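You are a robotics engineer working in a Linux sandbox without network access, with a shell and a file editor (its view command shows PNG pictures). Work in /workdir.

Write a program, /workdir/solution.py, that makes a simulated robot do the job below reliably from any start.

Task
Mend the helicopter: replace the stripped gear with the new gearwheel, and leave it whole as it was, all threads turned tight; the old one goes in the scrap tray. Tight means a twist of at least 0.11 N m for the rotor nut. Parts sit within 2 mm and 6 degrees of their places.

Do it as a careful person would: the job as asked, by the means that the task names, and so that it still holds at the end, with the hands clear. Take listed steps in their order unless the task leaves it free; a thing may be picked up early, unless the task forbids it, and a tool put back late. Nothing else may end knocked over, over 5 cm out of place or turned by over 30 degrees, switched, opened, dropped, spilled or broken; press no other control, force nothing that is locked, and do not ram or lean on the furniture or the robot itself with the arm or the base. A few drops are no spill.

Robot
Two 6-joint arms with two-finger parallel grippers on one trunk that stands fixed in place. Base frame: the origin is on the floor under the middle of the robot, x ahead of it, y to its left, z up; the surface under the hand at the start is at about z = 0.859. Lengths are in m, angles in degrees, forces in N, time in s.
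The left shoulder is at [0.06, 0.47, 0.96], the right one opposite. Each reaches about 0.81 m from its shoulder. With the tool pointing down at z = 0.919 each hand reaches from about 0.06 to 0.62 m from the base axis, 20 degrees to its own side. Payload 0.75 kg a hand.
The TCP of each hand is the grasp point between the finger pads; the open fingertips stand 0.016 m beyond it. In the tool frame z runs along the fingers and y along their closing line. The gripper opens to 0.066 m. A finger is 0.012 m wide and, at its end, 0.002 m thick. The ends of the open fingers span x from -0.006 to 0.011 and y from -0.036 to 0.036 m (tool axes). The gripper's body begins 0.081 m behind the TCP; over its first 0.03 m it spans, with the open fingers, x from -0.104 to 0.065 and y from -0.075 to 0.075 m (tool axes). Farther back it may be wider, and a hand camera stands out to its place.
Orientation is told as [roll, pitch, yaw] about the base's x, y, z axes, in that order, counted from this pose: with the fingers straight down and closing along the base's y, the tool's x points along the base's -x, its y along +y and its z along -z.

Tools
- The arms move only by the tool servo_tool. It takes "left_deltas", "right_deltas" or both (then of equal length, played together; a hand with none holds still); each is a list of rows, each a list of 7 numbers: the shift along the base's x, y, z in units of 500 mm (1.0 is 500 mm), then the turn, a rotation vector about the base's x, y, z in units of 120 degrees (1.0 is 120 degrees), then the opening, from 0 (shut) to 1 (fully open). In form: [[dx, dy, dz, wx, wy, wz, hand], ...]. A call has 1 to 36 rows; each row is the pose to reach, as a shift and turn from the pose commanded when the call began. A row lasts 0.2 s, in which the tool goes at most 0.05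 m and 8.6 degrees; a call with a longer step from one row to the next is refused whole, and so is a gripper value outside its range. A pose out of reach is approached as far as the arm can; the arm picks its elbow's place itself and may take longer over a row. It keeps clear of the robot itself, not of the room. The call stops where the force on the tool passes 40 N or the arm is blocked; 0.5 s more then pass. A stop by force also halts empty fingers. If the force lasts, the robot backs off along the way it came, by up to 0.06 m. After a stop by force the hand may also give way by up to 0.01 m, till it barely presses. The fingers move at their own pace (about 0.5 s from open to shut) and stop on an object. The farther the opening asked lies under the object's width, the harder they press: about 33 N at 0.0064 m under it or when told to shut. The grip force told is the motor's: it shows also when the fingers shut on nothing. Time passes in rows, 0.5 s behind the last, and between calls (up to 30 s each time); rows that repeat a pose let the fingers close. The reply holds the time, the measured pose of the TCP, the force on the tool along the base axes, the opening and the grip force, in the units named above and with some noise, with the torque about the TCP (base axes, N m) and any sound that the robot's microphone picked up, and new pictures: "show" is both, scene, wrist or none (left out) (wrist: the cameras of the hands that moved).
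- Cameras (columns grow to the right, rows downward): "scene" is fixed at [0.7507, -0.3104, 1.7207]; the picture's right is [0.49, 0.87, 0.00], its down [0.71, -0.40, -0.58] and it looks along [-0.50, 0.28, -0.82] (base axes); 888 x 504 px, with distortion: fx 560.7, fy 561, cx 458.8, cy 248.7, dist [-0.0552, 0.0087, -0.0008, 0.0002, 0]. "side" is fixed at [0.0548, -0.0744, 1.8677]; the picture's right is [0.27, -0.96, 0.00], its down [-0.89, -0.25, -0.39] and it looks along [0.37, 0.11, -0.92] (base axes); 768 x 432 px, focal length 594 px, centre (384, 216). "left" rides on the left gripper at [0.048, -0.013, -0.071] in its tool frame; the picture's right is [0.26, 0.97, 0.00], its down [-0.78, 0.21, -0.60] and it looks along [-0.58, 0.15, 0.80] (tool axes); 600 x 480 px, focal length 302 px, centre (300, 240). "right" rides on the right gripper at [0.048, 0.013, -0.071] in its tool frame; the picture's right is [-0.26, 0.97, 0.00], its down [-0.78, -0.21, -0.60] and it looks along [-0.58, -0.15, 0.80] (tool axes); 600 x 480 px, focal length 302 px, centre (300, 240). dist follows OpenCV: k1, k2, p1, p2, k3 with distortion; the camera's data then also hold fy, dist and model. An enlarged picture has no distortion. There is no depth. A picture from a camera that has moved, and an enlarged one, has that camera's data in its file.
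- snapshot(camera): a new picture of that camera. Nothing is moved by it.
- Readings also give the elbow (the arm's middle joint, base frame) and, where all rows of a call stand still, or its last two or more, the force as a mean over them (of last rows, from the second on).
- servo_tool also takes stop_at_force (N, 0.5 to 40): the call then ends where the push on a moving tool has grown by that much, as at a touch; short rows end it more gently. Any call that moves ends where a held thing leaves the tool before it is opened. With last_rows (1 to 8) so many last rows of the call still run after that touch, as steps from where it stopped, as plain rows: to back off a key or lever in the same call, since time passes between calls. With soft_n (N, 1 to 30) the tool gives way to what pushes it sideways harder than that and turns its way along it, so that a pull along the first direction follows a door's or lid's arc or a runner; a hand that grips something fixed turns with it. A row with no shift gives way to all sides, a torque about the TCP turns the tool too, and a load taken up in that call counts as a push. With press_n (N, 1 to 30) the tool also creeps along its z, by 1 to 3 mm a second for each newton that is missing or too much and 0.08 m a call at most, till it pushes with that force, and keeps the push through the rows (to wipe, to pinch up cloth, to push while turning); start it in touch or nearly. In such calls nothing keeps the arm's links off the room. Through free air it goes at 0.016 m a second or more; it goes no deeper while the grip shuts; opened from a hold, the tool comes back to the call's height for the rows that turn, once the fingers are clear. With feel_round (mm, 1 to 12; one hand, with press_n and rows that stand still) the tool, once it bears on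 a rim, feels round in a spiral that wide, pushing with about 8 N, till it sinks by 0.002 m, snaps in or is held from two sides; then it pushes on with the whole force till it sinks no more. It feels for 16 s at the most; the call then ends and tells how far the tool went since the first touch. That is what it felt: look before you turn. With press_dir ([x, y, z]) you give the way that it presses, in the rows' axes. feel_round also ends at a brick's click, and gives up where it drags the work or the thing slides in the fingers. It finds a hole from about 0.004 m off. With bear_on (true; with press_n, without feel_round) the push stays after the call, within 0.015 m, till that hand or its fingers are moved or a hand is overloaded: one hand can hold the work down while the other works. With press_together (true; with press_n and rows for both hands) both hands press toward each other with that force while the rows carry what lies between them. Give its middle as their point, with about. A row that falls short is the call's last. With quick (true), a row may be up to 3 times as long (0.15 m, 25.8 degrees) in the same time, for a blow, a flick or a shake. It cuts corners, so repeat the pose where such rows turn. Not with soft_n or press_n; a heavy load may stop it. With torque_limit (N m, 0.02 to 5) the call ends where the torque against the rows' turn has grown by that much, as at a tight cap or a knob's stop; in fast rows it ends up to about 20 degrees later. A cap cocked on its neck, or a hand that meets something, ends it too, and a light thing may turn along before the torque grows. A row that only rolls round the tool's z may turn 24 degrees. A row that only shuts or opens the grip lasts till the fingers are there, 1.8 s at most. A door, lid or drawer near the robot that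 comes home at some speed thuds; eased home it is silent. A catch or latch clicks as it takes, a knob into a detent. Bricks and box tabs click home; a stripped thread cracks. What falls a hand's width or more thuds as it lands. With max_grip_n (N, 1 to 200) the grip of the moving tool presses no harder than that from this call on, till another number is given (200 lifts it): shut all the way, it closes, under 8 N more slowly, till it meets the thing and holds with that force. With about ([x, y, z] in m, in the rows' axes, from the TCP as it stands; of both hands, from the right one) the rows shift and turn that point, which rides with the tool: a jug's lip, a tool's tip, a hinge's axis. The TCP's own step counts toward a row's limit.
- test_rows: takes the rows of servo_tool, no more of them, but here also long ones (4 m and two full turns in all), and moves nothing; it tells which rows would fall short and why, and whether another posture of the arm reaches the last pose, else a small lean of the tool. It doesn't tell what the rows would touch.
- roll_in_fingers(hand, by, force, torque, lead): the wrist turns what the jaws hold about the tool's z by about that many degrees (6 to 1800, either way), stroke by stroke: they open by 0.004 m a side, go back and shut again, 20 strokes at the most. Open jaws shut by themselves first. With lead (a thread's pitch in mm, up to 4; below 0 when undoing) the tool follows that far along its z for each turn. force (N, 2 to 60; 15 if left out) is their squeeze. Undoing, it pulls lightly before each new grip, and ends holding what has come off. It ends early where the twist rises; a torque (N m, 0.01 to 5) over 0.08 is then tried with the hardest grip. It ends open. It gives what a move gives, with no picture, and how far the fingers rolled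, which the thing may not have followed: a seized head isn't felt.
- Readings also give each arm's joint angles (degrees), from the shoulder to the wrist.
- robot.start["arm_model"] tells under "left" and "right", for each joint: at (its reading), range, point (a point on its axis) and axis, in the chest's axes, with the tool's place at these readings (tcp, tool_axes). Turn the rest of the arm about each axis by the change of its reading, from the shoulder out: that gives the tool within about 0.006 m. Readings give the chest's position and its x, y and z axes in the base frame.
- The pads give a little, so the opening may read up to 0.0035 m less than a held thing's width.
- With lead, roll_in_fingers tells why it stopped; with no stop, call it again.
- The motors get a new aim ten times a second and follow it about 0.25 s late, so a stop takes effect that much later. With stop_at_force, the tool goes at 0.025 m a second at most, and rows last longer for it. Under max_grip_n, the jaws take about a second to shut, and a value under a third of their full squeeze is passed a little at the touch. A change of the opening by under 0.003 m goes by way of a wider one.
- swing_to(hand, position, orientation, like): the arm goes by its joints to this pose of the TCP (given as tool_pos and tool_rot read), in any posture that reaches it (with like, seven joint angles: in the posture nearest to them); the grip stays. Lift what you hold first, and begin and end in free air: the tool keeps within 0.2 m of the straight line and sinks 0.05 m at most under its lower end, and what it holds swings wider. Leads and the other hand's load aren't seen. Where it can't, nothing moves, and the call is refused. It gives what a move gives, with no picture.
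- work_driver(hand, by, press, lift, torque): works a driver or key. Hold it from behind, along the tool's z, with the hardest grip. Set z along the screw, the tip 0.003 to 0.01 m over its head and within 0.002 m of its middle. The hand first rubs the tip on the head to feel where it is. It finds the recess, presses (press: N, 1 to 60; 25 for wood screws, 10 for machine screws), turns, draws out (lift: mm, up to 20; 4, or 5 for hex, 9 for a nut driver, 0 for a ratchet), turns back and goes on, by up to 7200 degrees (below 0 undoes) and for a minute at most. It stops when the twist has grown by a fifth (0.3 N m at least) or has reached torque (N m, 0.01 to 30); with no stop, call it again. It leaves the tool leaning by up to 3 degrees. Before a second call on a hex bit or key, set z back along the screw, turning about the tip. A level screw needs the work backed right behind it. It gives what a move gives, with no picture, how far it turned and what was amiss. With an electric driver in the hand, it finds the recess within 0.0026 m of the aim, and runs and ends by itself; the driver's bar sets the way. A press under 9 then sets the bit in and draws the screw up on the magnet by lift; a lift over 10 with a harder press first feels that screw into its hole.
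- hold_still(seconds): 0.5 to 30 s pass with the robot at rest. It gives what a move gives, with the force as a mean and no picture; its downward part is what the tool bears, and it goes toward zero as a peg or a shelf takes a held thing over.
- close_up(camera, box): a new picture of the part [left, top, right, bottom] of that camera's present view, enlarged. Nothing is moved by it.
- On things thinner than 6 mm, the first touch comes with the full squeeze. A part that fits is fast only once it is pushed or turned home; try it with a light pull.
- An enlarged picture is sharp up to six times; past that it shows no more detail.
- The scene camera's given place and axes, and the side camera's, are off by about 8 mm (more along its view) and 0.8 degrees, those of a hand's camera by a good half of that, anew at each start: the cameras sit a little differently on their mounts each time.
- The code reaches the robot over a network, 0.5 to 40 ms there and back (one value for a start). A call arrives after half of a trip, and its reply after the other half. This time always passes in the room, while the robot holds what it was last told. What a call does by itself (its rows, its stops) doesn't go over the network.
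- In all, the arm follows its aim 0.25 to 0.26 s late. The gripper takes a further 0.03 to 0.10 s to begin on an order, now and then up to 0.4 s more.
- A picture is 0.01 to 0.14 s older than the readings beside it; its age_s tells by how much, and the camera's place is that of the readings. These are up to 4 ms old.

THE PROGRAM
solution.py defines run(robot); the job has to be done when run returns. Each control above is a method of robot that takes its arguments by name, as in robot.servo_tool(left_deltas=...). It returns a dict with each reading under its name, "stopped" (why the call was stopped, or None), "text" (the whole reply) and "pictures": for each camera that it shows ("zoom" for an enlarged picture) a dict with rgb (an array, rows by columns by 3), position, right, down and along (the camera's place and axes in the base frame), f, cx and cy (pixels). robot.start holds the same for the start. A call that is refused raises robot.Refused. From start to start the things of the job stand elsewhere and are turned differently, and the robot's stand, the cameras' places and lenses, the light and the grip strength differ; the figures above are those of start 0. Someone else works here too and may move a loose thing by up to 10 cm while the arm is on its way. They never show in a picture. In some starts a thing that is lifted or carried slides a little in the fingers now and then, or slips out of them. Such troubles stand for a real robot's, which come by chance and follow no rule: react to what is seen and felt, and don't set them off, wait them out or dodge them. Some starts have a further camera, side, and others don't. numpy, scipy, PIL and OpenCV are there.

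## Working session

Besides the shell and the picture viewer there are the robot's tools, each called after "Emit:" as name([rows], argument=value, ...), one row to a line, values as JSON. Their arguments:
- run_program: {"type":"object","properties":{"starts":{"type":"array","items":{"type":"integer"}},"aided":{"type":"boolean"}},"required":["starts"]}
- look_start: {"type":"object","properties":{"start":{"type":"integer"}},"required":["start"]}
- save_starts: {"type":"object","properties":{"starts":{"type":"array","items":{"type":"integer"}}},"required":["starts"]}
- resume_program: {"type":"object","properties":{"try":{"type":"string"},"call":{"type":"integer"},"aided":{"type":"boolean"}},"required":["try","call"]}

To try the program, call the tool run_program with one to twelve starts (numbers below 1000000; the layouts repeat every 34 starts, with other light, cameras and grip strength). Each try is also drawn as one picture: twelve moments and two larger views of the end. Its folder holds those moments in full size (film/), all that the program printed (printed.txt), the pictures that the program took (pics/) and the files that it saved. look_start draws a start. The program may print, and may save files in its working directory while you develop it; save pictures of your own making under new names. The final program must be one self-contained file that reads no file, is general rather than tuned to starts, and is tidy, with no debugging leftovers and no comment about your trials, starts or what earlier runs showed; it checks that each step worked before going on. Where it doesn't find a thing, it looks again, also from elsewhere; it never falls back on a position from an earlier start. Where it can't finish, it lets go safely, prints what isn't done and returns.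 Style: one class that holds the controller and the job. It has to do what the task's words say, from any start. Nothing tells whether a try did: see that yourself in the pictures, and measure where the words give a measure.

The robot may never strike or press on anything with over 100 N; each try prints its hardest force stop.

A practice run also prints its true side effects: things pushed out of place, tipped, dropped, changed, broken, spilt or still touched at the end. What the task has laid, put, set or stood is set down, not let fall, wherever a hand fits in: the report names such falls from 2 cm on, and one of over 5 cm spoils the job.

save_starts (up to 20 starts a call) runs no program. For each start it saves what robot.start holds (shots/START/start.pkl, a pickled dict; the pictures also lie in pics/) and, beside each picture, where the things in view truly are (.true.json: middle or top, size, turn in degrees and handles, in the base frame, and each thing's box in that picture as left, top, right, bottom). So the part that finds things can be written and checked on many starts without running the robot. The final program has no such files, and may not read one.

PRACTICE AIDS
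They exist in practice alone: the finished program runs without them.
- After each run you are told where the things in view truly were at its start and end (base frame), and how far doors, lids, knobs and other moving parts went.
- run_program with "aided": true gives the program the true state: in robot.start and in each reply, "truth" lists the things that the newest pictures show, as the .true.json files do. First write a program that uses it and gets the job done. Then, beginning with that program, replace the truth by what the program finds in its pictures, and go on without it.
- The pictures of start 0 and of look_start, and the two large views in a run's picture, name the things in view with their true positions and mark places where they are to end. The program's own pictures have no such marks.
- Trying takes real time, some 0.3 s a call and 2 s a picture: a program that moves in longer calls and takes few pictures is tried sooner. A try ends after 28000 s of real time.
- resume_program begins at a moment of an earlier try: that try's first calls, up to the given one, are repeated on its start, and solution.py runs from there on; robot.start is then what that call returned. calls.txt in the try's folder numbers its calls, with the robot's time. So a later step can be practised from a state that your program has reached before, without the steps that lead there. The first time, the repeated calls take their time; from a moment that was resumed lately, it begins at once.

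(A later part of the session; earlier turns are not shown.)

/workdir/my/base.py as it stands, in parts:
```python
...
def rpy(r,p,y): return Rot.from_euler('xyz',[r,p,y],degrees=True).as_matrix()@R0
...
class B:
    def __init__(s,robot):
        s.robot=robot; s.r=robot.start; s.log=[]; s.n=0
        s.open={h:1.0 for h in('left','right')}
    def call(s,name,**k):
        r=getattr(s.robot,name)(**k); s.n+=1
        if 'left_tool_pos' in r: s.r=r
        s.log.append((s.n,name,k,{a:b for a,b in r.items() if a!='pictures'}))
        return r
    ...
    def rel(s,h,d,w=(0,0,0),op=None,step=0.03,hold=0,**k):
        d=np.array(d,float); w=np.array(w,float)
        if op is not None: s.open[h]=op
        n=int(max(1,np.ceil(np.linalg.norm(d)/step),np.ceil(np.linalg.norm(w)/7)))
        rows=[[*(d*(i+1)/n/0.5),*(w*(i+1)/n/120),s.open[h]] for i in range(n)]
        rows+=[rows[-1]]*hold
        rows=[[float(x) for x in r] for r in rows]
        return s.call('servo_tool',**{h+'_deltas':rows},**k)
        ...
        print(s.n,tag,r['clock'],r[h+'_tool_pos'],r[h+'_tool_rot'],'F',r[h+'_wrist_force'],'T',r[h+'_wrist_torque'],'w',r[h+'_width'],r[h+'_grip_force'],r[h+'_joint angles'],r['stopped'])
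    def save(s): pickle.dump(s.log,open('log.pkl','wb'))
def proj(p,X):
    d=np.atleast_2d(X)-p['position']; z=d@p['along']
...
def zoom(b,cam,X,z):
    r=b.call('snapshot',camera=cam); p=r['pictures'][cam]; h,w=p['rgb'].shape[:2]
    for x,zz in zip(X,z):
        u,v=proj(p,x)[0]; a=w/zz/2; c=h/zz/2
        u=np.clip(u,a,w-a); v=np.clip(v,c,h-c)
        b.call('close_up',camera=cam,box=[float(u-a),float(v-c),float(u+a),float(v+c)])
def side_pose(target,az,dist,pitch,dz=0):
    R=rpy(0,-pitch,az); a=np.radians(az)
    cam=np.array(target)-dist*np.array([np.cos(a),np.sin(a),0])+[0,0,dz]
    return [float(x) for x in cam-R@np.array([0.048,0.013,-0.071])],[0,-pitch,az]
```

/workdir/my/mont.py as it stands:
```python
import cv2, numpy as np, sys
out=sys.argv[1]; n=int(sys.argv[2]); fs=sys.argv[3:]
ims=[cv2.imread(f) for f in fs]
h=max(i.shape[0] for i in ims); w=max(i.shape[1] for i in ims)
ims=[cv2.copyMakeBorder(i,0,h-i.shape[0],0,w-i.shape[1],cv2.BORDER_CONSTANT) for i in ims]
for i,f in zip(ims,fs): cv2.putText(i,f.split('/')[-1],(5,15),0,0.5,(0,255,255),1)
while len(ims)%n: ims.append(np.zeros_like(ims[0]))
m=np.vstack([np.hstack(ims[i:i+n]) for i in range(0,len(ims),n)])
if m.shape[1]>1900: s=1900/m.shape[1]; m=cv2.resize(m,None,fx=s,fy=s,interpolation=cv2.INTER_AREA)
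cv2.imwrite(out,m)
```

View /workdir/my/m.png

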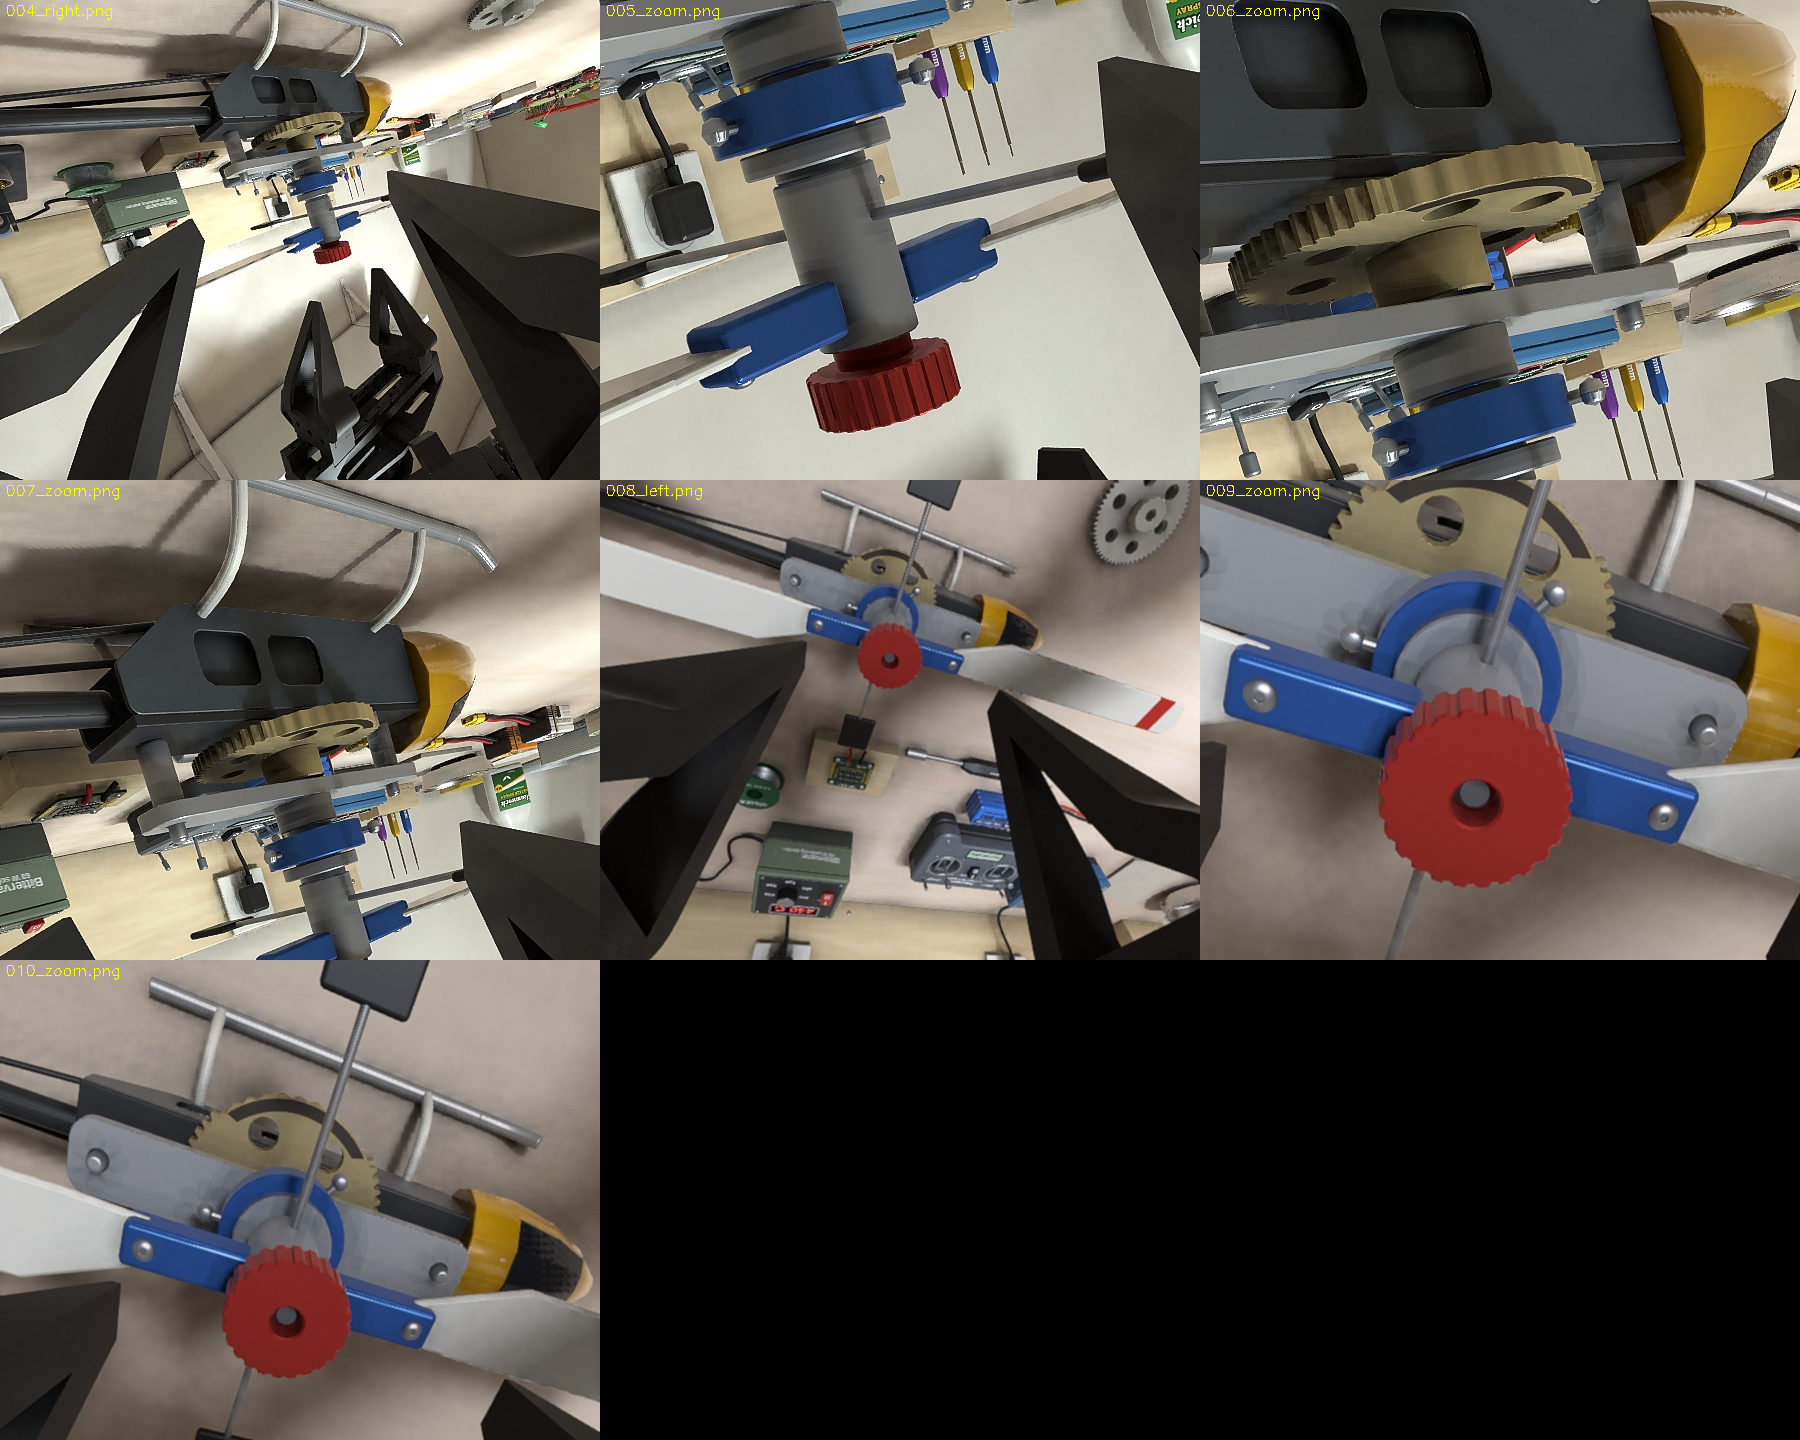

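```bash
cd /workdir; cat > /tmp/a.py <<'E'
import sys; sys.path.insert(0,'my')
from base import *
for i in list(range(8))+[34,35]:
    s=pickle.load(open(f'shots/{i}/start.pkl','rb')); p=s['pictures']['left']
    R=rpy(*s['left_tool_rot']); print(i,R.T@(p['position']-s['left_tool_pos']),R.T@p['right'],R.T@p['along'],p['f'],p['cx'],p['cy'],s['left_width'],s['left_tool_rot'],s['right_tool_pos'],s['left_tool_pos'])
E
python3 /tmp/a.py; python3 my/mont.py my/m.png 4 shots/{1,2,3,4,5,6,7,8,9,10,11,12}/pics/000_left.png
```

```text
0 [ 0.0471 -0.0129 -0.0713] [ 0.2548  0.967  -0.0006] [-0.577   0.1525  0.8024] 301.7 300.0 240.0 0.0661 [0.7, 0.7, -0.3] [0.2782, -0.0795, 1.14] [0.2795, 0.2177, 1.1419]
1 [ 0.0476 -0.0136 -0.0712] [0.2562 0.9666 0.    ] [-0.5761  0.1526  0.803 ] 301.7 300.0 240.0 0.0663 [0.6, 0.9, -0.1] [0.3002, -0.4699, 1.1565] [0.3025, 0.2899, 1.1417]
2 [ 0.0481 -0.0117 -0.0712] [ 0.2546  0.9671 -0.0012] [-0.5764  0.1528  0.8028] 301.7 300.0 240.0 0.0659 [1.1, 0.6, -0.1] [0.2735, -0.0939, 1.1407] [0.2597, 0.1294, 1.1402]
3 [ 0.0491 -0.0121 -0.0712] [0.2535 0.9675 0.0002] [-0.5763  0.1509  0.8031] 301.7 300.0 240.0 0.0661 [0.8, 0.7, -0.1] [0.2793, -0.0758, 1.1402] [0.2749, 0.2237, 1.1665]
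4 [ 0.0479 -0.012  -0.0715] [0.257  0.9665 0.0003] [-0.5784  0.1537  0.8011] 301.7 300.0 240.0 0.0659 [0.4, 1.0, -0.1] [0.3003, -0.4703, 1.1561] [0.2876, 0.3463, 1.1421]
5 [ 0.048  -0.0117 -0.0715] [ 0.2587  0.966  -0.0032] [-0.5755  0.1568  0.8026] 301.7 300.0 240.0 0.0658 [0.1, 1.0, -0.1] [0.3002, -0.4701, 1.156] [0.347, 0.4181, 1.1421]
6 [ 0.0482 -0.0138 -0.0716] [0.2559 0.9667 0.0006] [-0.576   0.1521  0.8032] 301.7 300.0 240.0 0.0659 [0.5, 0.9, -0.1] [0.3002, -0.4696, 1.1563] [0.3334, 0.3396, 1.142]
7 [ 0.0483 -0.0135 -0.0702] [0.2559 0.9667 0.0001] [-0.5781  0.153   0.8015] 301.7 300.0 240.0 0.0659 [0.8, 0.8, -0.2] [0.3001, -0.4707, 1.1559] [0.2842, 0.2118, 1.1415]
34 [ 0.0472 -0.0138 -0.0712] [0.2564 0.9666 0.0011] [-0.5777  0.1523  0.8019] 301.7 300.0 240.0 0.0663 [0.7, 0.8, -0.2] [0.3004, -0.4705, 1.156] [0.3067, 0.1773, 1.1411]
35 [ 0.0482 -0.0116 -0.0712] [0.2563 0.9666 0.0003] [-0.5762  0.1525  0.803 ] 301.7 300.0 240.0 0.0657 [0.6, 0.9, -0.1] [0.3004, -0.47, 1.1559] [0.3163, 0.2742, 1.1417]
```

View /workdir/my/m.png

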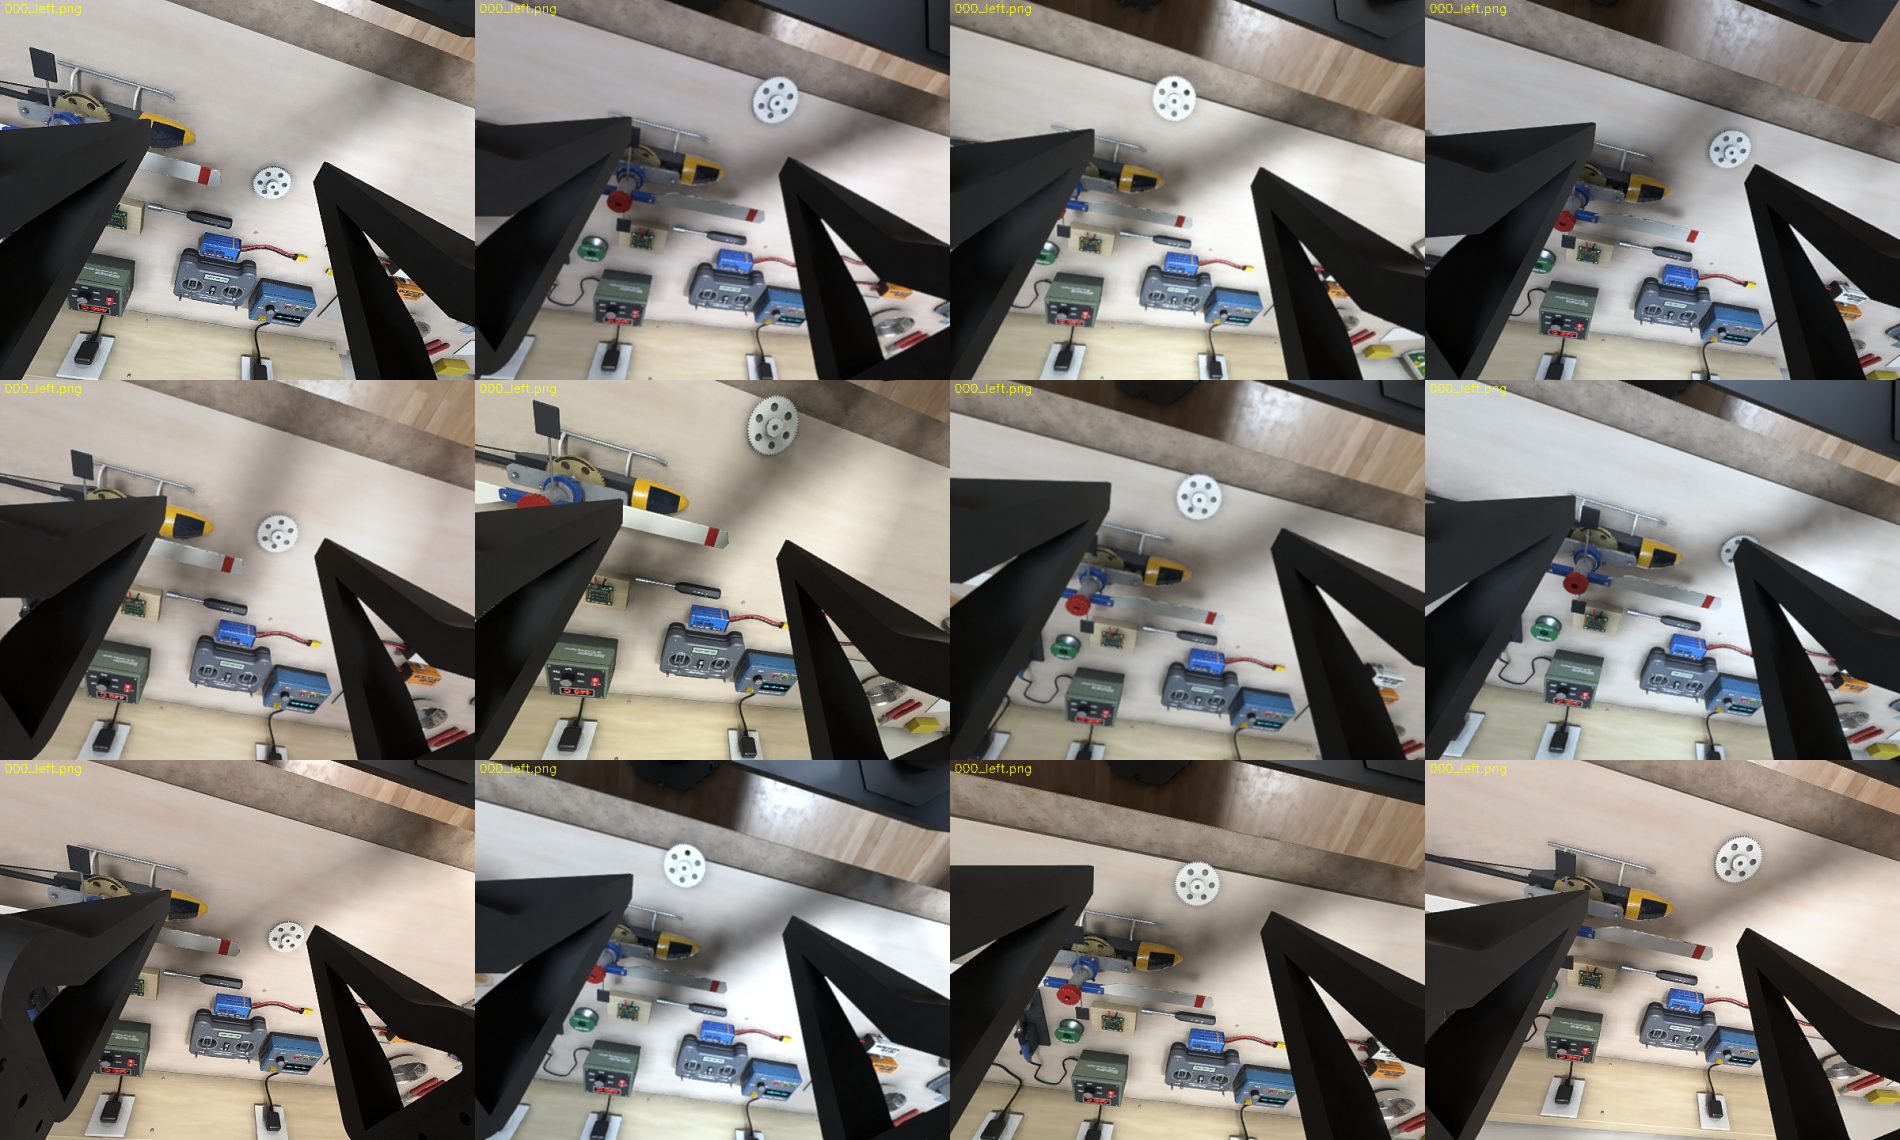

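```bash
cd /workdir; python3 - <<'E'
s=open('my/base.py').read()
s=s.replace("""        s.log.append(""","""        for c,p in (r.get('pictures') or {}).items():
            s.pics.append(dict(p,n=s.n,cam=k.get('camera',c),kind=c,tag=s.tag,read={a:v for a,v in s.r.items() if a not in('pictures','text','arm_model')}))
        s.log.append(""").replace("s.log=[];","s.log=[]; s.pics=[]; s.tag='';")
s=s.replace("def save(s): pickle.dump(s.log,open('log.pkl','wb'))","""def save(s):
        pickle.dump(s.log,open('log.pkl','wb')); pickle.dump(s.pics,open('pics.pkl','wb')); pickle.dump(s.robot.start,open('start.pkl','wb'))""")
open('my/base.py','w').write(s)
E
cat > solution.py <<'E'
import sys; sys.path.insert(0,'/workdir/my')
from base import *; from kin import *
def run(robot):
    b=B(robot); L='left'; s=robot.start; Rr='right'
    nut=[t for t in s['truth'] if t['name']=='rotor nut'][0]['centre']
    M=np.array([nut[0],nut[1],0.868])
    def sw(h,p,o):
        try: b.call('swing_to',hand=h,position=[float(x) for x in p],orientation=[float(x) for x in o]); return True
        except robot.Refused as e: print('refused',p,o,str(e)[:100]); return False
    b.tag='fing'
    sw(L,M+[-0.08,0.36,0.08],[0,0,0])
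    for op in (1,0.75,0.5,0.3,0.0):
        b.rel(L,[0,0,0],op=op,hold=3); b.call('snapshot',camera=L); b.call('close_up',camera=L,box=[150,70,450,310])
    b.rel(L,[0,0,0],op=1,hold=3)
    b.tag='heli'
    b.rel(L,[0,0,0.12])
    rng=np.random.default_rng(0)
    for d,o in [((0,0,.185),(0,0,0)),((0,0,.185),(0,0,-45)),((0,0,.185),(0,0,-90)),((0,0,.185),(0,0,-135)),((0,0,.185),(0,0,45)),((0,0,.185),(0,0,90)),
                ((-.03,0,.2),(0,0,0)),((-.06,0.02,.23),(0,0,0)),((0,.06,.21),(0,0,-90)),((0,.1,.21),(0,0,-90)),((-0.05,.06,.2),(0,0,-45)),((0.04,.06,.2),(0,0,-135)),
                ((-.1,.02,.2),(0,-20,0)),((-.08,.0,.17),(0,-35,-20)),((-.13,.0,.09),(0,-25,0)),((-.11,.09,.06),(0,0,-45)),((-.05,.16,.06),(0,0,-80)),((-.05,.2,.2),(0,0,-80))]:
        if sw(L,M+d,o):
            b.call('hold_still',seconds=0.5)
            zoom(b,L,[M+[0,0,0.09]],[2])
    sw(L,M+[-0.05,0.3,0.25],[0,0,0])
    b.tag='side'
    for az,dist,pitch,h in [(50,.21,65,.12),(25,.21,55,.16),(75,.24,45,.2),(40,.26,30,.25)]:
        p,o=side_pose(M+[0,0,h],az,dist,pitch,0.0)
        if sw(Rr,p,o):
            b.call('hold_still',seconds=0.5)
            zoom(b,Rr,[M+[0,0,0.11],M+[0,0,0.06],M+[0,0,0.06]],[4,4,2])
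    b.tag='fside'
    F=np.array([0.3,0.05,1.08])
    p,o=side_pose(F+[0,0,0.02],60,.24,70,0.0)
    sw(Rr,p,o)
    for yaw in (-30,60):
        sw(L,F,[0,0,yaw]); b.rel(L,[0,0,0],op=0.4,hold=3)
        zoom(b,Rr,[F+[0,0,0.02]],[3])
    b.save()
E
```

```text
(no output)
```

Emit:
run_program(starts=[0,6], aided=true)

```text
start 0: the program ran to its end; ended at 84 s after 124 calls; force stops 0; side effects: none; picture: runs/007_start0/film.png
truly, at the start (base frame, m): gearwheel middle [0.348, 0.279, 0.876], turned -93.0 degrees; bearing bridge middle [0.448, 0.12, 0.945], turned -90.0 degrees; swashplate middle [0.448, 0.12, 0.961], turned -90.0 degrees; rotor head middle [0.448, 0.12, 0.985], turned -90.0 degrees; rotor nut middle [0.448, 0.12, 1.006], turned -90.0 degrees; stripped gear middle [0.448, 0.12, 0.928], turned -90.0 degrees; scrap tray top [0.413, -0.265, 0.872], turned -90.0 degrees; model helicopter middle [0.448, 0.042, 0.938], turned -90.0 degrees; scrap tray middle [0.413, -0.265, 0.881], turned -90.0 degrees; nut driver middle [0.605, 0.27, 0.877], turned 180.0 degrees; brass wool ball middle [0.62, -0.04, 0.888], turned -90.0 degrees
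truly, at the end (base frame, m): gearwheel middle [0.348, 0.279, 0.876], turned -93.0 degrees; bearing bridge middle [0.456, 0.126, 0.945], turned -101.0 degrees; swashplate middle [0.456, 0.126, 0.961], turned -101.0 degrees; rotor head middle [0.456, 0.126, 0.985], turned -101.0 degrees; rotor nut middle [0.456, 0.126, 1.006], turned -101.0 degrees; stripped gear middle [0.456, 0.126, 0.928], turned -101.0 degrees; scrap tray top [0.413, -0.265, 0.872], turned -90.0 degrees; model helicopter middle [0.442, 0.049, 0.938], turned -101.0 degrees; scrap tray middle [0.413, -0.265, 0.881], turned -90.0 degrees; brass wool ball middle [0.62, -0.04, 0.888], turned -90.0 degrees; speed controller board middle [0.64, 0.14, 0.882], turned -90.0 degrees; nut driver middle [0.605, 0.27, 0.877], turned 180.0 degrees; solder reel middle [0.7, 0.045, 0.88], turned -90.0 degrees; soldering iron stand middle [0.685, -0.04, 0.889], turned -90.0 degrees
truly, parts that move: pitch stick turns from 0 (shut) to 27 (open) degrees: -0 at the start, -0 to -0 on the way, -0 at the end; roll gimbal turns from 0 (shut) to 25 (open) degrees: 0 at the start, 0 to 0 on the way, 0 at the end; soldering station switch turns from -12 (shut) to 12 (open) degrees: -12 at the start, -12 to -12 on the way, -12 at the end

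start 6: the program ran to its end; ended at 87 s after 124 calls; force stops 0; side effects: none; picture: runs/007_start6/film.png
truly, at the start (base frame, m): gearwheel middle [0.282, 0.431, 0.876], turned 80.0 degrees; bearing bridge middle [0.398, 0.22, 0.945], turned -90.0 degrees; swashplate middle [0.398, 0.22, 0.961], turned -90.0 degrees; rotor head middle [0.398, 0.22, 0.985], turned -90.0 degrees; rotor nut middle [0.398, 0.22, 1.006], turned -90.0 degrees; stripped gear middle [0.398, 0.22, 0.928], turned -90.0 degrees; scrap tray top [0.363, -0.165, 0.872], turned -90.0 degrees; model helicopter middle [0.398, 0.142, 0.938], turned -90.0 degrees; nut driver middle [0.555, 0.37, 0.877], turned 180.0 degrees; speed controller board middle [0.59, 0.24, 0.882], turned -90.0 degrees; flight battery middle [0.615, 0.441, 0.883], turned 91.0 degrees; scrap tray middle [0.363, -0.165, 0.881], turned -90.0 degrees; blue battery plus lead middle [0.603, 0.537, 0.872]; blue battery minus lead middle [0.611, 0.537, 0.872]; pitch stick middle [0.718, 0.406, 0.928], turned to -0.0 degrees (shut 0.0, open 27.0)
truly, at the end (base frame, m): gearwheel middle [0.282, 0.431, 0.876], turned 80.0 degrees; bearing bridge middle [0.413, 0.229, 0.945], turned -112.0 degrees; swashplate middle [0.413, 0.229, 0.961], turned -112.0 degrees; rotor head middle [0.413, 0.229, 0.985], turned -112.0 degrees; rotor nut middle [0.413, 0.229, 1.006], turned -111.0 degrees; stripped gear middle [0.413, 0.228, 0.928], turned -111.0 degrees; scrap tray top [0.363, -0.165, 0.872], turned -90.0 degrees; scrap tray middle [0.363, -0.165, 0.881], turned -90.0 degrees; model helicopter middle [0.384, 0.156, 0.938], turned -112.0 degrees; brass wool ball middle [0.57, 0.06, 0.888],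 turned -90.0 degrees; speed controller board middle [0.59, 0.24, 0.882], turned -90.0 degrees; soldering iron stand middle [0.635, 0.06, 0.889], turned -90.0 degrees; solder reel middle [0.65, 0.145, 0.88], turned -90.0 degrees; soldering iron middle [0.649, 0.06, 0.907], turned -90.0 degrees
truly, parts that move: pitch stick turns from 0 (shut) to 27 (open) degrees: -0 at the start, -0 to -0 on the way, -0 at the end; temperature dial turns from 0 (shut) to 240 (open) degrees: 0 at the start, 0 to 0 on the way, 0 at the end; roll gimbal turns from 0 (shut) to 25 (open) degrees: 0 at the start, 0 to 0 on the way, 0 at the end; soldering station switch turns from -12 (shut) to 12 (open) degrees: -12 at the start, -12 to -12 on the way, -12 at the end; throttle stick turns from -27 (shut) to 27 (open) degrees: -27 at the start, -27 to -27 on the way, -27 at the end
```

```bash
cd /workdir; cat > my/pm.py <<'E'
import pickle,sys,cv2,numpy as np
def montage(ims,n,out='my/m.png',W=1900,labels=None):
    ims=[np.ascontiguousarray(i[...,::-1]) for i in ims]
    h=max(i.shape[0] for i in ims); w=max(i.shape[1] for i in ims)
    ims=[cv2.copyMakeBorder(i,0,h-i.shape[0],0,w-i.shape[1],cv2.BORDER_CONSTANT) for i in ims]
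    s=min(1,W/(w*n))
    if s<1: ims=[cv2.resize(i,None,fx=s,fy=s,interpolation=cv2.INTER_AREA) for i in ims]
    if labels:
        for i,f in zip(ims,labels): cv2.putText(i,str(f),(5,15),0,0.5,(0,255,255),1)
    while len(ims)%n: ims.append(np.zeros_like(ims[0]))
    cv2.imwrite(out,np.vstack([np.hstack(ims[i:i+n]) for i in range(0,len(ims),n)]))
if __name__=='__main__':
    P=pickle.load(open(sys.argv[1]+'/pics.pkl','rb')); n=int(sys.argv[2]); idx=list(eval(sys.argv[3]))
    montage([P[i]['rgb'] for i in idx],n,labels=[f"{i%len(P)} {P[i]['tag']}" for i in idx],W=int(sys.argv[4]) if len(sys.argv)>4 else 1900)
    print(len(P))
E
python3 my/pm.py runs/007_start0 3 '[1,5,9,-1,-3,-2]'
```

```text
66
```

View /workdir/my/m.png

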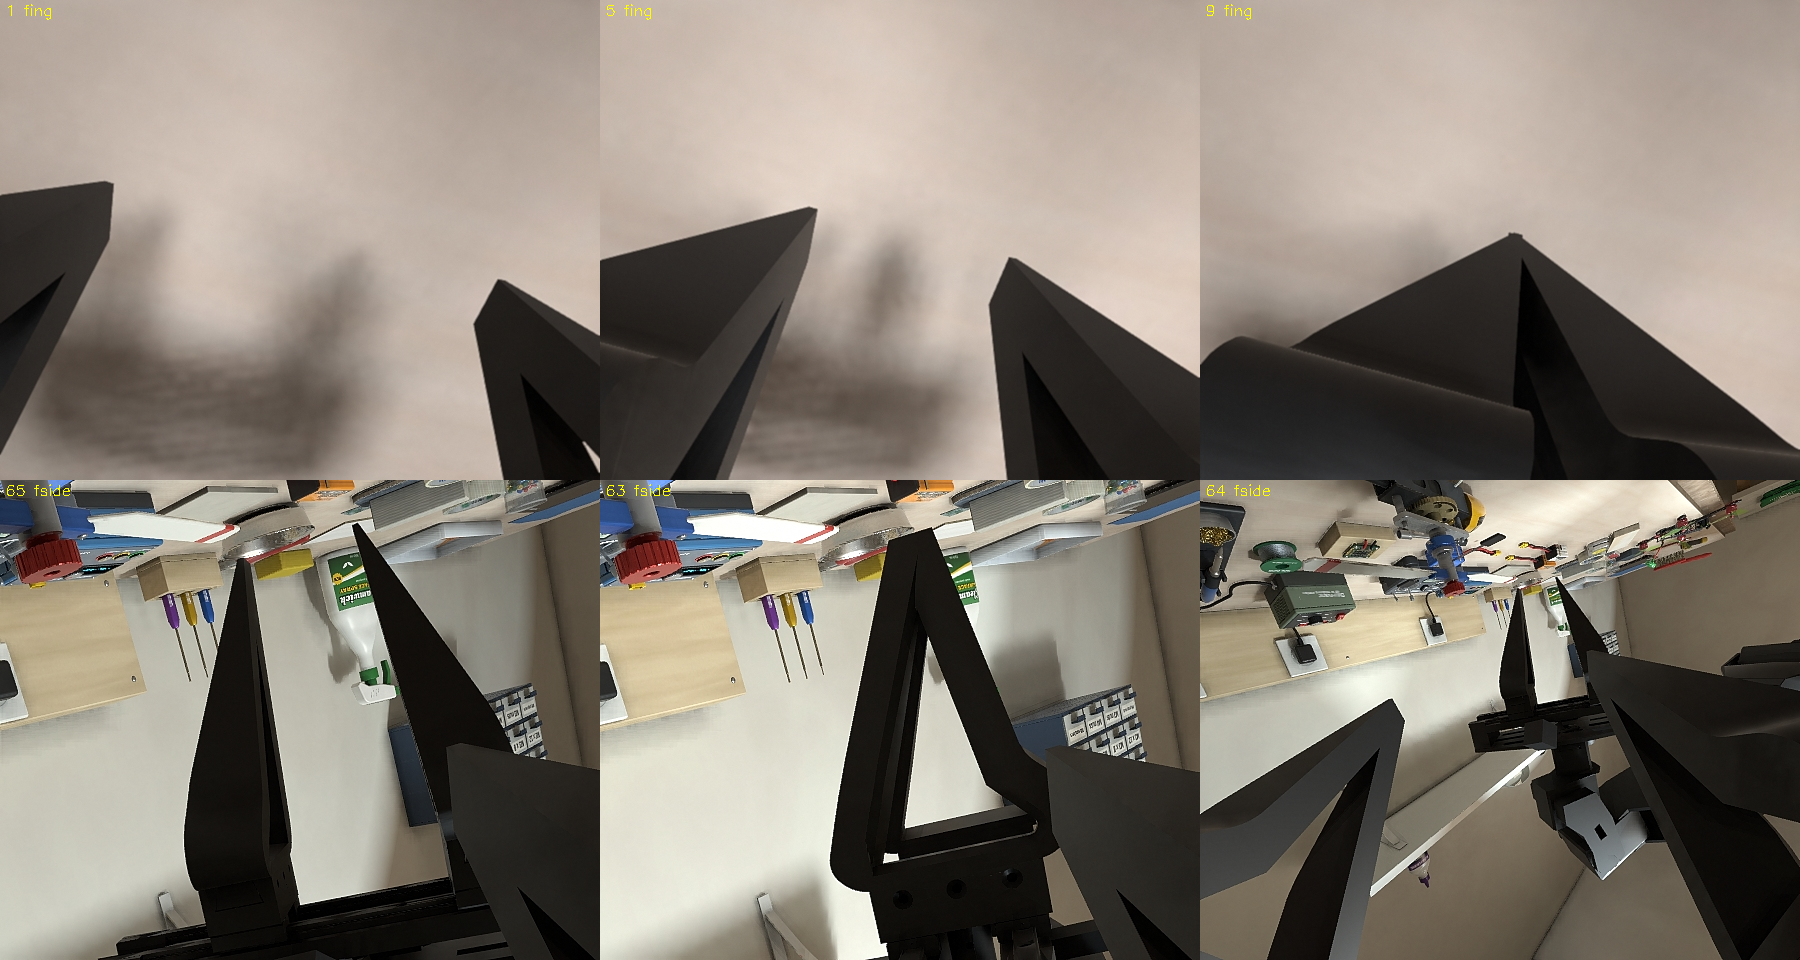

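```bash
cd /workdir; cat > /tmp/a.py <<'E'
import sys; sys.path.insert(0,'my')
from base import *
for d in ('007_start0','007_start6'):
    last=None
    for n,name,k,r in pickle.load(open(f'runs/{d}/log.pkl','rb')):
        if name=='swing_to': sw=k
        for t in r.get('truth',[]):
            if t['name']=='rotor nut' and (t['centre'],t['yaw'])!=last: last=(t['centre'],t['yaw']); print(d,n,name,last,sw)
P=pickle.load(open('runs/007_start0/pics.pkl','rb'))
print([ (i,p['n']) for i,p in enumerate(P)])
for p in P[10:46:4]:
    R=rpy(*p['read']['left_tool_rot']); print(R.T@(p['position']-p['read']['left_tool_pos']),R.T@p['right'],R.T@p['along'])
E
python3 /tmp/a.py;  python3 my/pm.py runs/007_start0 4 'list(range(10,46,2))+[46,50]'
```

```text
007_start0 1 swing_to ([0.448, 0.12, 1.006], -90.0) {'hand': 'left', 'position': [0.368, 0.48, 0.948], 'orientation': [0.0, 0.0, 0.0]}
007_start0 83 swing_to ([0.456, 0.126, 1.006], -101.0) {'hand': 'left', 'position': [0.398, 0.28, 0.9279999999999999], 'orientation': [0.0, 0.0, -80.0]}
007_start6 1 swing_to ([0.398, 0.22, 1.006], -90.0) {'hand': 'left', 'position': [0.318, 0.58, 0.948], 'orientation': [0.0, 0.0, 0.0]}
007_start6 83 swing_to ([0.39, 0.233, 1.006], -104.0) {'hand': 'left', 'position': [0.34800000000000003, 0.38, 0.9279999999999999], 'orientation': [0.0, 0.0, -80.0]}
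007_start6 84 hold_still ([0.39, 0.233, 1.006], -105.0) {'hand': 'left', 'position': [0.34800000000000003, 0.38, 0.9279999999999999], 'orientation': [0.0, 0.0, -80.0]}
007_start6 87 swing_to ([0.391, 0.233, 1.006], -106.0) {'hand': 'left', 'position': [0.34800000000000003, 0.42000000000000004, 1.068], 'orientation': [0.0, 0.0, -80.0]}
007_start6 92 swing_to ([0.397, 0.247, 1.009], -130.0) {'hand': 'right', 'position': [0.3273745638164749, 0.11560747295056548, 1.0014968771941695], 'orientation': [0.0, -65.0, 50.0]}
007_start6 98 swing_to ([0.407, 0.262, 1.006], -131.0) {'hand': 'right', 'position': [0.2908322433116989, 0.1556829414024412, 1.0265953711449474], 'orientation': [0.0, -55.0, 25.0]}
007_start6 104 swing_to ([0.413, 0.229, 1.006], -111.0) {'hand': 'right', 'position': [0.37021897644232704, 0.06609166562946493, 1.0517365440327096], 'orientation': [0.0, -45.0, 75.0]}
[(0, 3), (1, 4), (2, 6), (3, 7), (4, 9), (5, 10), (6, 12), (7, 13), (8, 15), (9, 16), (10, 21), (11, 22), (12, 25), (13, 26), (14, 29), (15, 30), (16, 33), (17, 34), (18, 37), (19, 38), (20, 41), (21, 42), (22, 45), (23, 46), (24, 49), (25, 50), (26, 53), (27, 54), (28, 57), (29, 58), (30, 61), (31, 62), (32, 65), (33, 66), (34, 69), (35, 70), (36, 73), (37, 74), (38, 77), (39, 78), (40, 81), (41, 82), (42, 85), (43, 86), (44, 89), (45, 90), (46, 94), (47, 95), (48, 96), (49, 97), (50, 100), (51, 101), (52, 102), (53, 103), (54, 106), (55, 107), (56, 108), (57, 109), (58, 112), (59, 113), (60, 114), (61, 115), (62, 119), (63, 120), (64, 123), (65, 124)]
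[ 0.0474 -0.0127 -0.0711] [0.2536 0.9673 0.0004] [-0.5773  0.151   0.8025]
[ 0.0476 -0.0118 -0.0714] [0.2537 0.9674 0.    ] [-0.5766  0.1513  0.8029]
[ 0.0476 -0.0132 -0.0713] [0.254  0.9672 0.0006] [-0.5772  0.1511  0.8025]
[ 0.047  -0.0125 -0.0713] [0.2535 0.9674 0.0005] [-0.5774  0.1509  0.8024]
[ 0.0481 -0.0119 -0.0712] [ 0.2535  0.9673 -0.001 ] [-0.5772  0.1521  0.8023]
[ 0.0475 -0.0122 -0.0713] [0.254  0.9672 0.0006] [-0.5771  0.1511  0.8025]
[ 0.0471 -0.0129 -0.071 ] [0.2541 0.9671 0.0015] [-0.5775  0.1505  0.8024]
[ 0.0476 -0.013  -0.071 ] [0.2533 0.9673 0.0005] [-0.5773  0.1508  0.8026]
[ 0.048  -0.012  -0.0713] [ 0.2547  0.967  -0.0002] [-0.5769  0.1522  0.8025]
66
```

View /workdir/my/m.png

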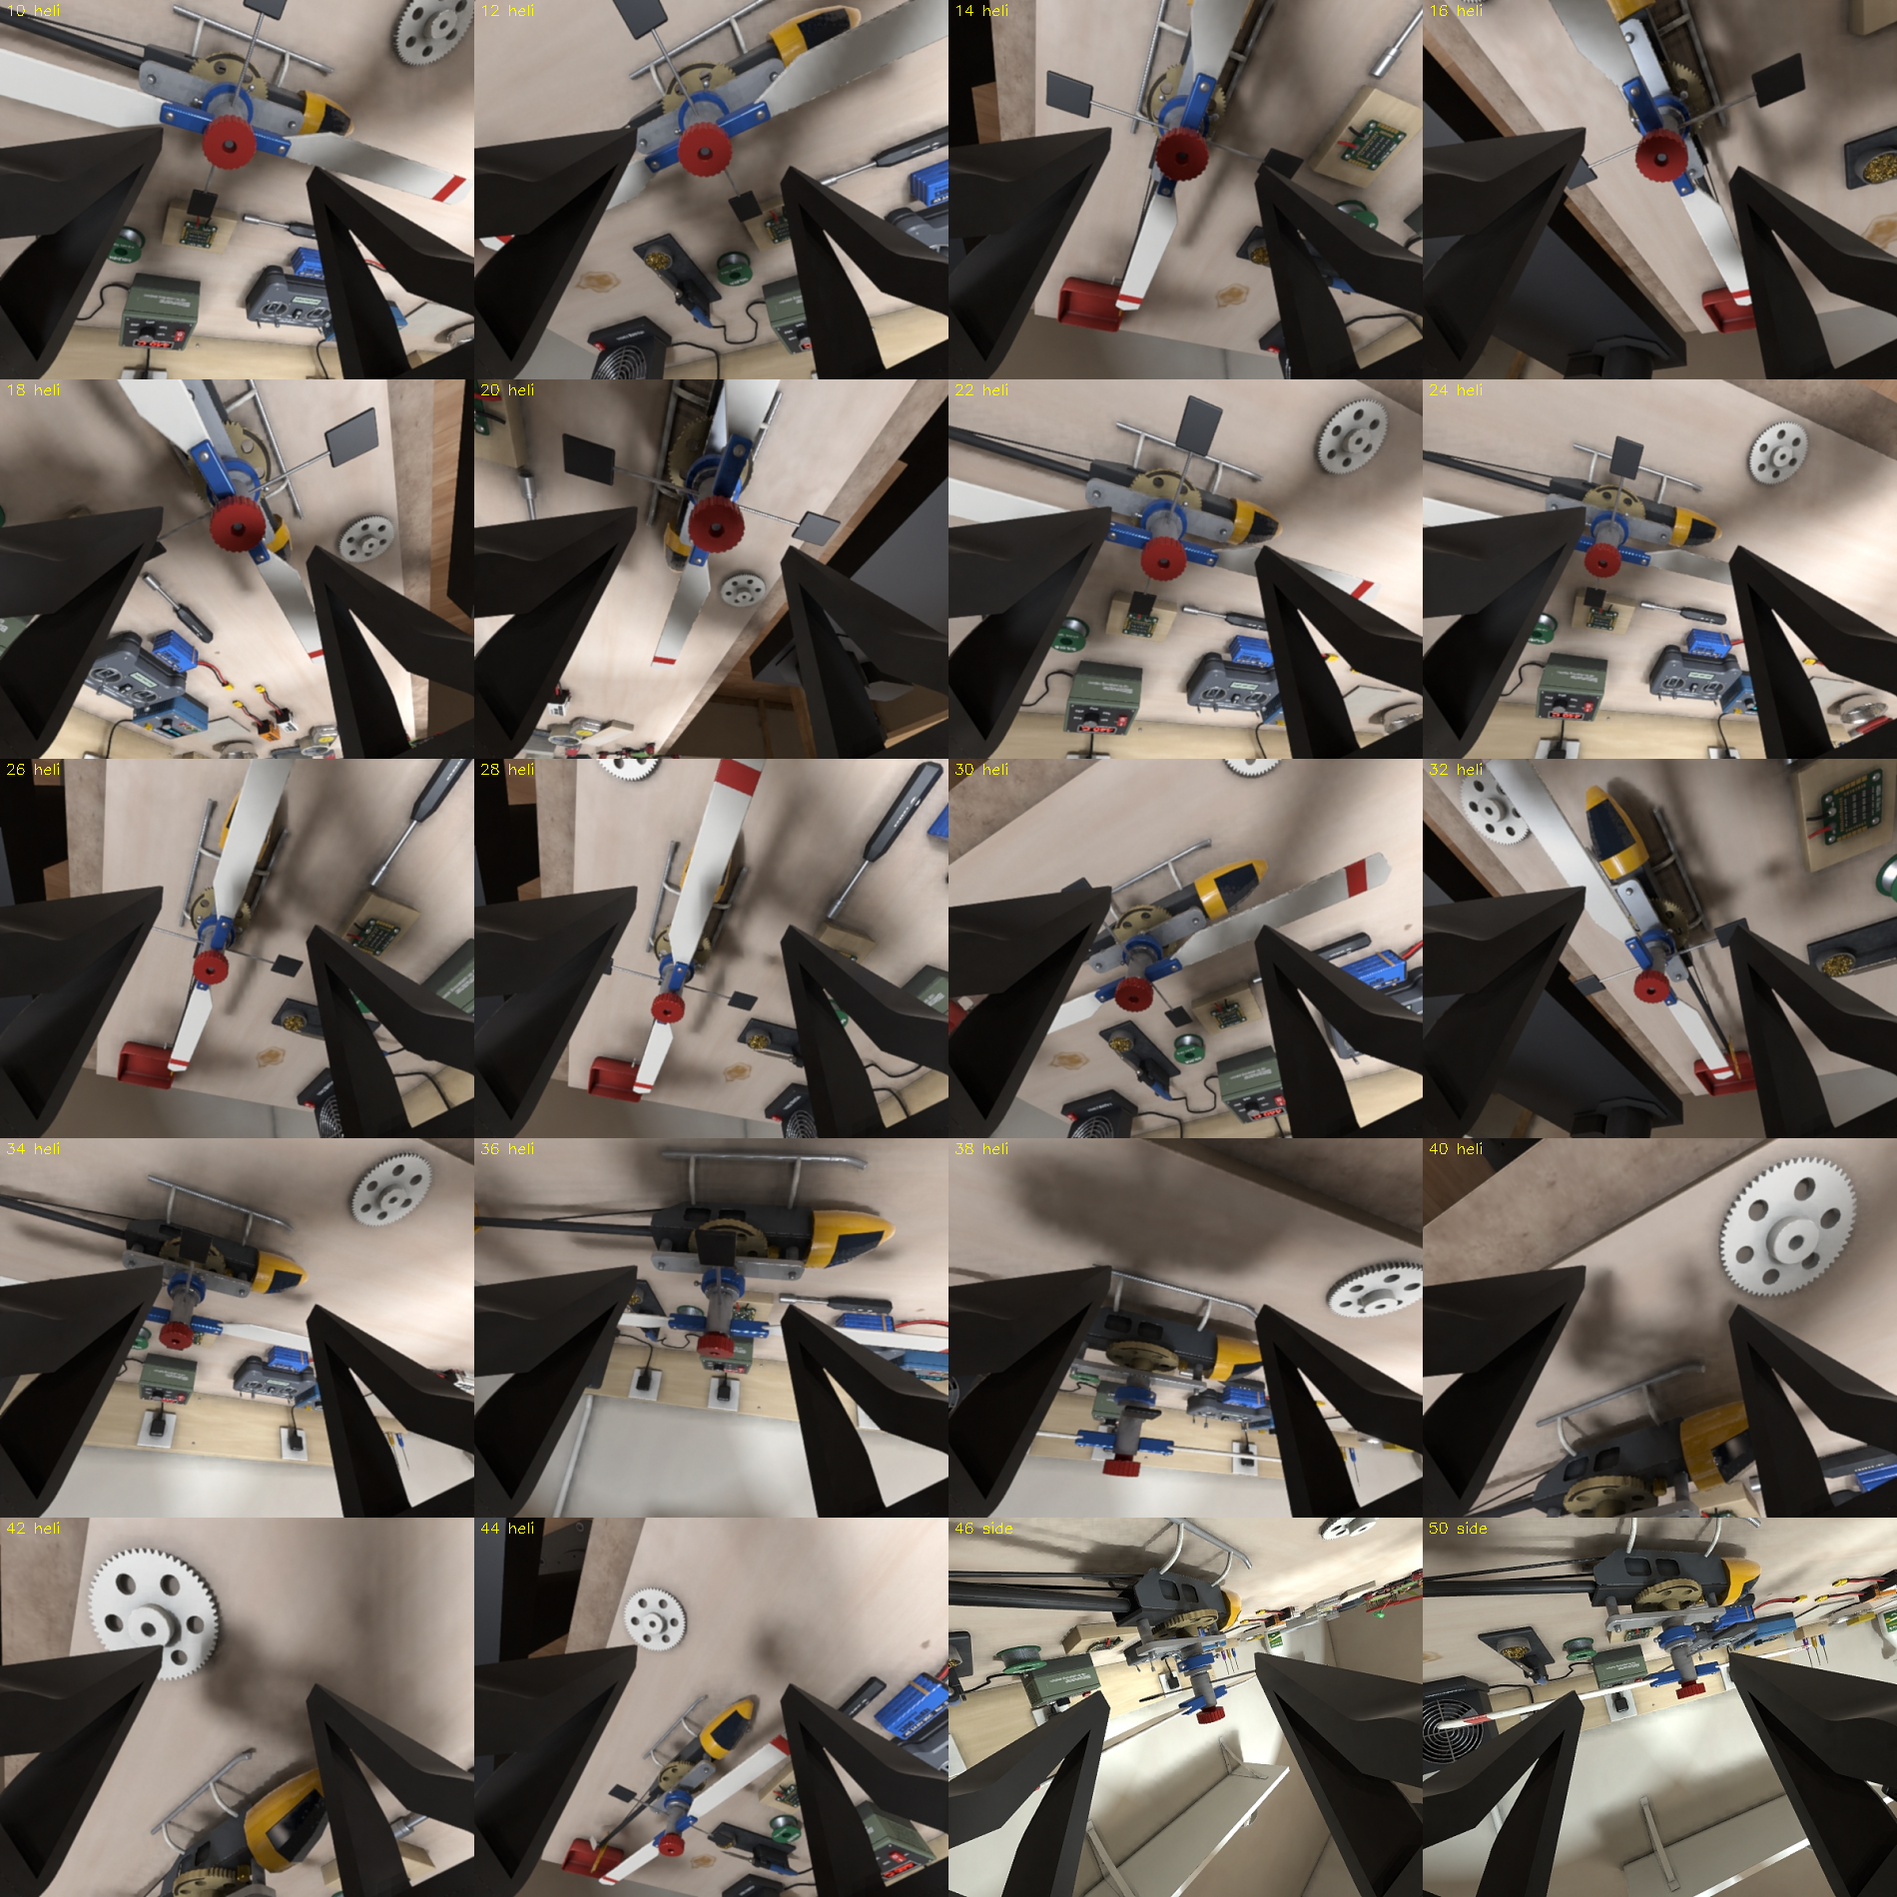

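```bash
cd /workdir; cat > my/ortho.py <<'E'
import numpy as np, cv2, json
def ortho(img,f,cx,cy,Tco,o,ea,eb,ra,rb,s=5,grid=10):
    a=np.arange(ra[0],ra[1],1/s); b=np.arange(rb[1],rb[0],-1/s)
    X=np.array(o)+a[None,:,None]*np.array(ea)+b[:,None,None]*np.array(eb)
    C=X@Tco[:3,:3].T+Tco[:3,3]
    out=cv2.remap(img,(cx+f*C[...,0]/C[...,2]-.5).astype('f'),(cy+f*C[...,1]/C[...,2]-.5).astype('f'),cv2.INTER_CUBIC)
    ov=out.copy()
    for g in range(int(np.ceil(ra[0]/grid))*grid,int(ra[1]),grid):
        x=int((g-ra[0])*s); cv2.line(ov,(x,0),(x,out.shape[0]),(0,255,0),1)
    for g in range(int(np.ceil(rb[0]/grid))*grid,int(rb[1]),grid):
        y=int((rb[1]-g)*s); cv2.line(ov,(0,y),(out.shape[1],y),(0,255,0),1)
    out=cv2.addWeighted(out,.75,ov,.25,0)
    for g in range(int(np.ceil(ra[0]/grid))*grid,int(ra[1]),grid): cv2.putText(out,str(g),(int((g-ra[0])*s)+1,12),0,.38,(255,255,0),1)
    for g in range(int(np.ceil(rb[0]/grid))*grid,int(rb[1]),grid): cv2.putText(out,str(g),(1,int((rb[1]-g)*s)-2),0,.38,(255,255,0),1)
    return out
E
cat > /tmp/a.py <<'E'
import sys; sys.path.insert(0,'my')
from base import *; from ortho import *; from pm import montage
import json
def load(n,uv):
    j=json.load(open(f'runs/003_start0/pics/{n}_zoom.json')); im=cv2.imread(f'runs/003_start0/pics/{n}_zoom.png')[...,::-1].copy()
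    R=np.array([j['right'],j['down'],j['along']]); c=np.array(j['position'])*1e3-[448,120,868]
    T=np.eye(4); T[:3,:3]=R; T[:3,3]=-R@c
    P=R@(np.array([0,0,145])-c); d=np.array([(uv[0]-j['cx'])/j['f'],(uv[1]-j['cy'])/j['f'],1])*P[2]
    T[:3,3]+=d-P
    return im,j['f'],j['cx'],j['cy'],T
A=load('001',(449,181)); B_=load('002',(1430-888,166)); C=load('003',(432,636-505))
ims=[ortho(*A,[0,0,0],[0,1,0],[0,0,1],(-130,140),(-5,160),s=6),ortho(*B_,[0,0,0],[0,1,0],[0,0,1],(-300,190),(-5,160),s=3.3)]
montage(ims,1)
E
python3 /tmp/a.py
```

```text
(no output)
```

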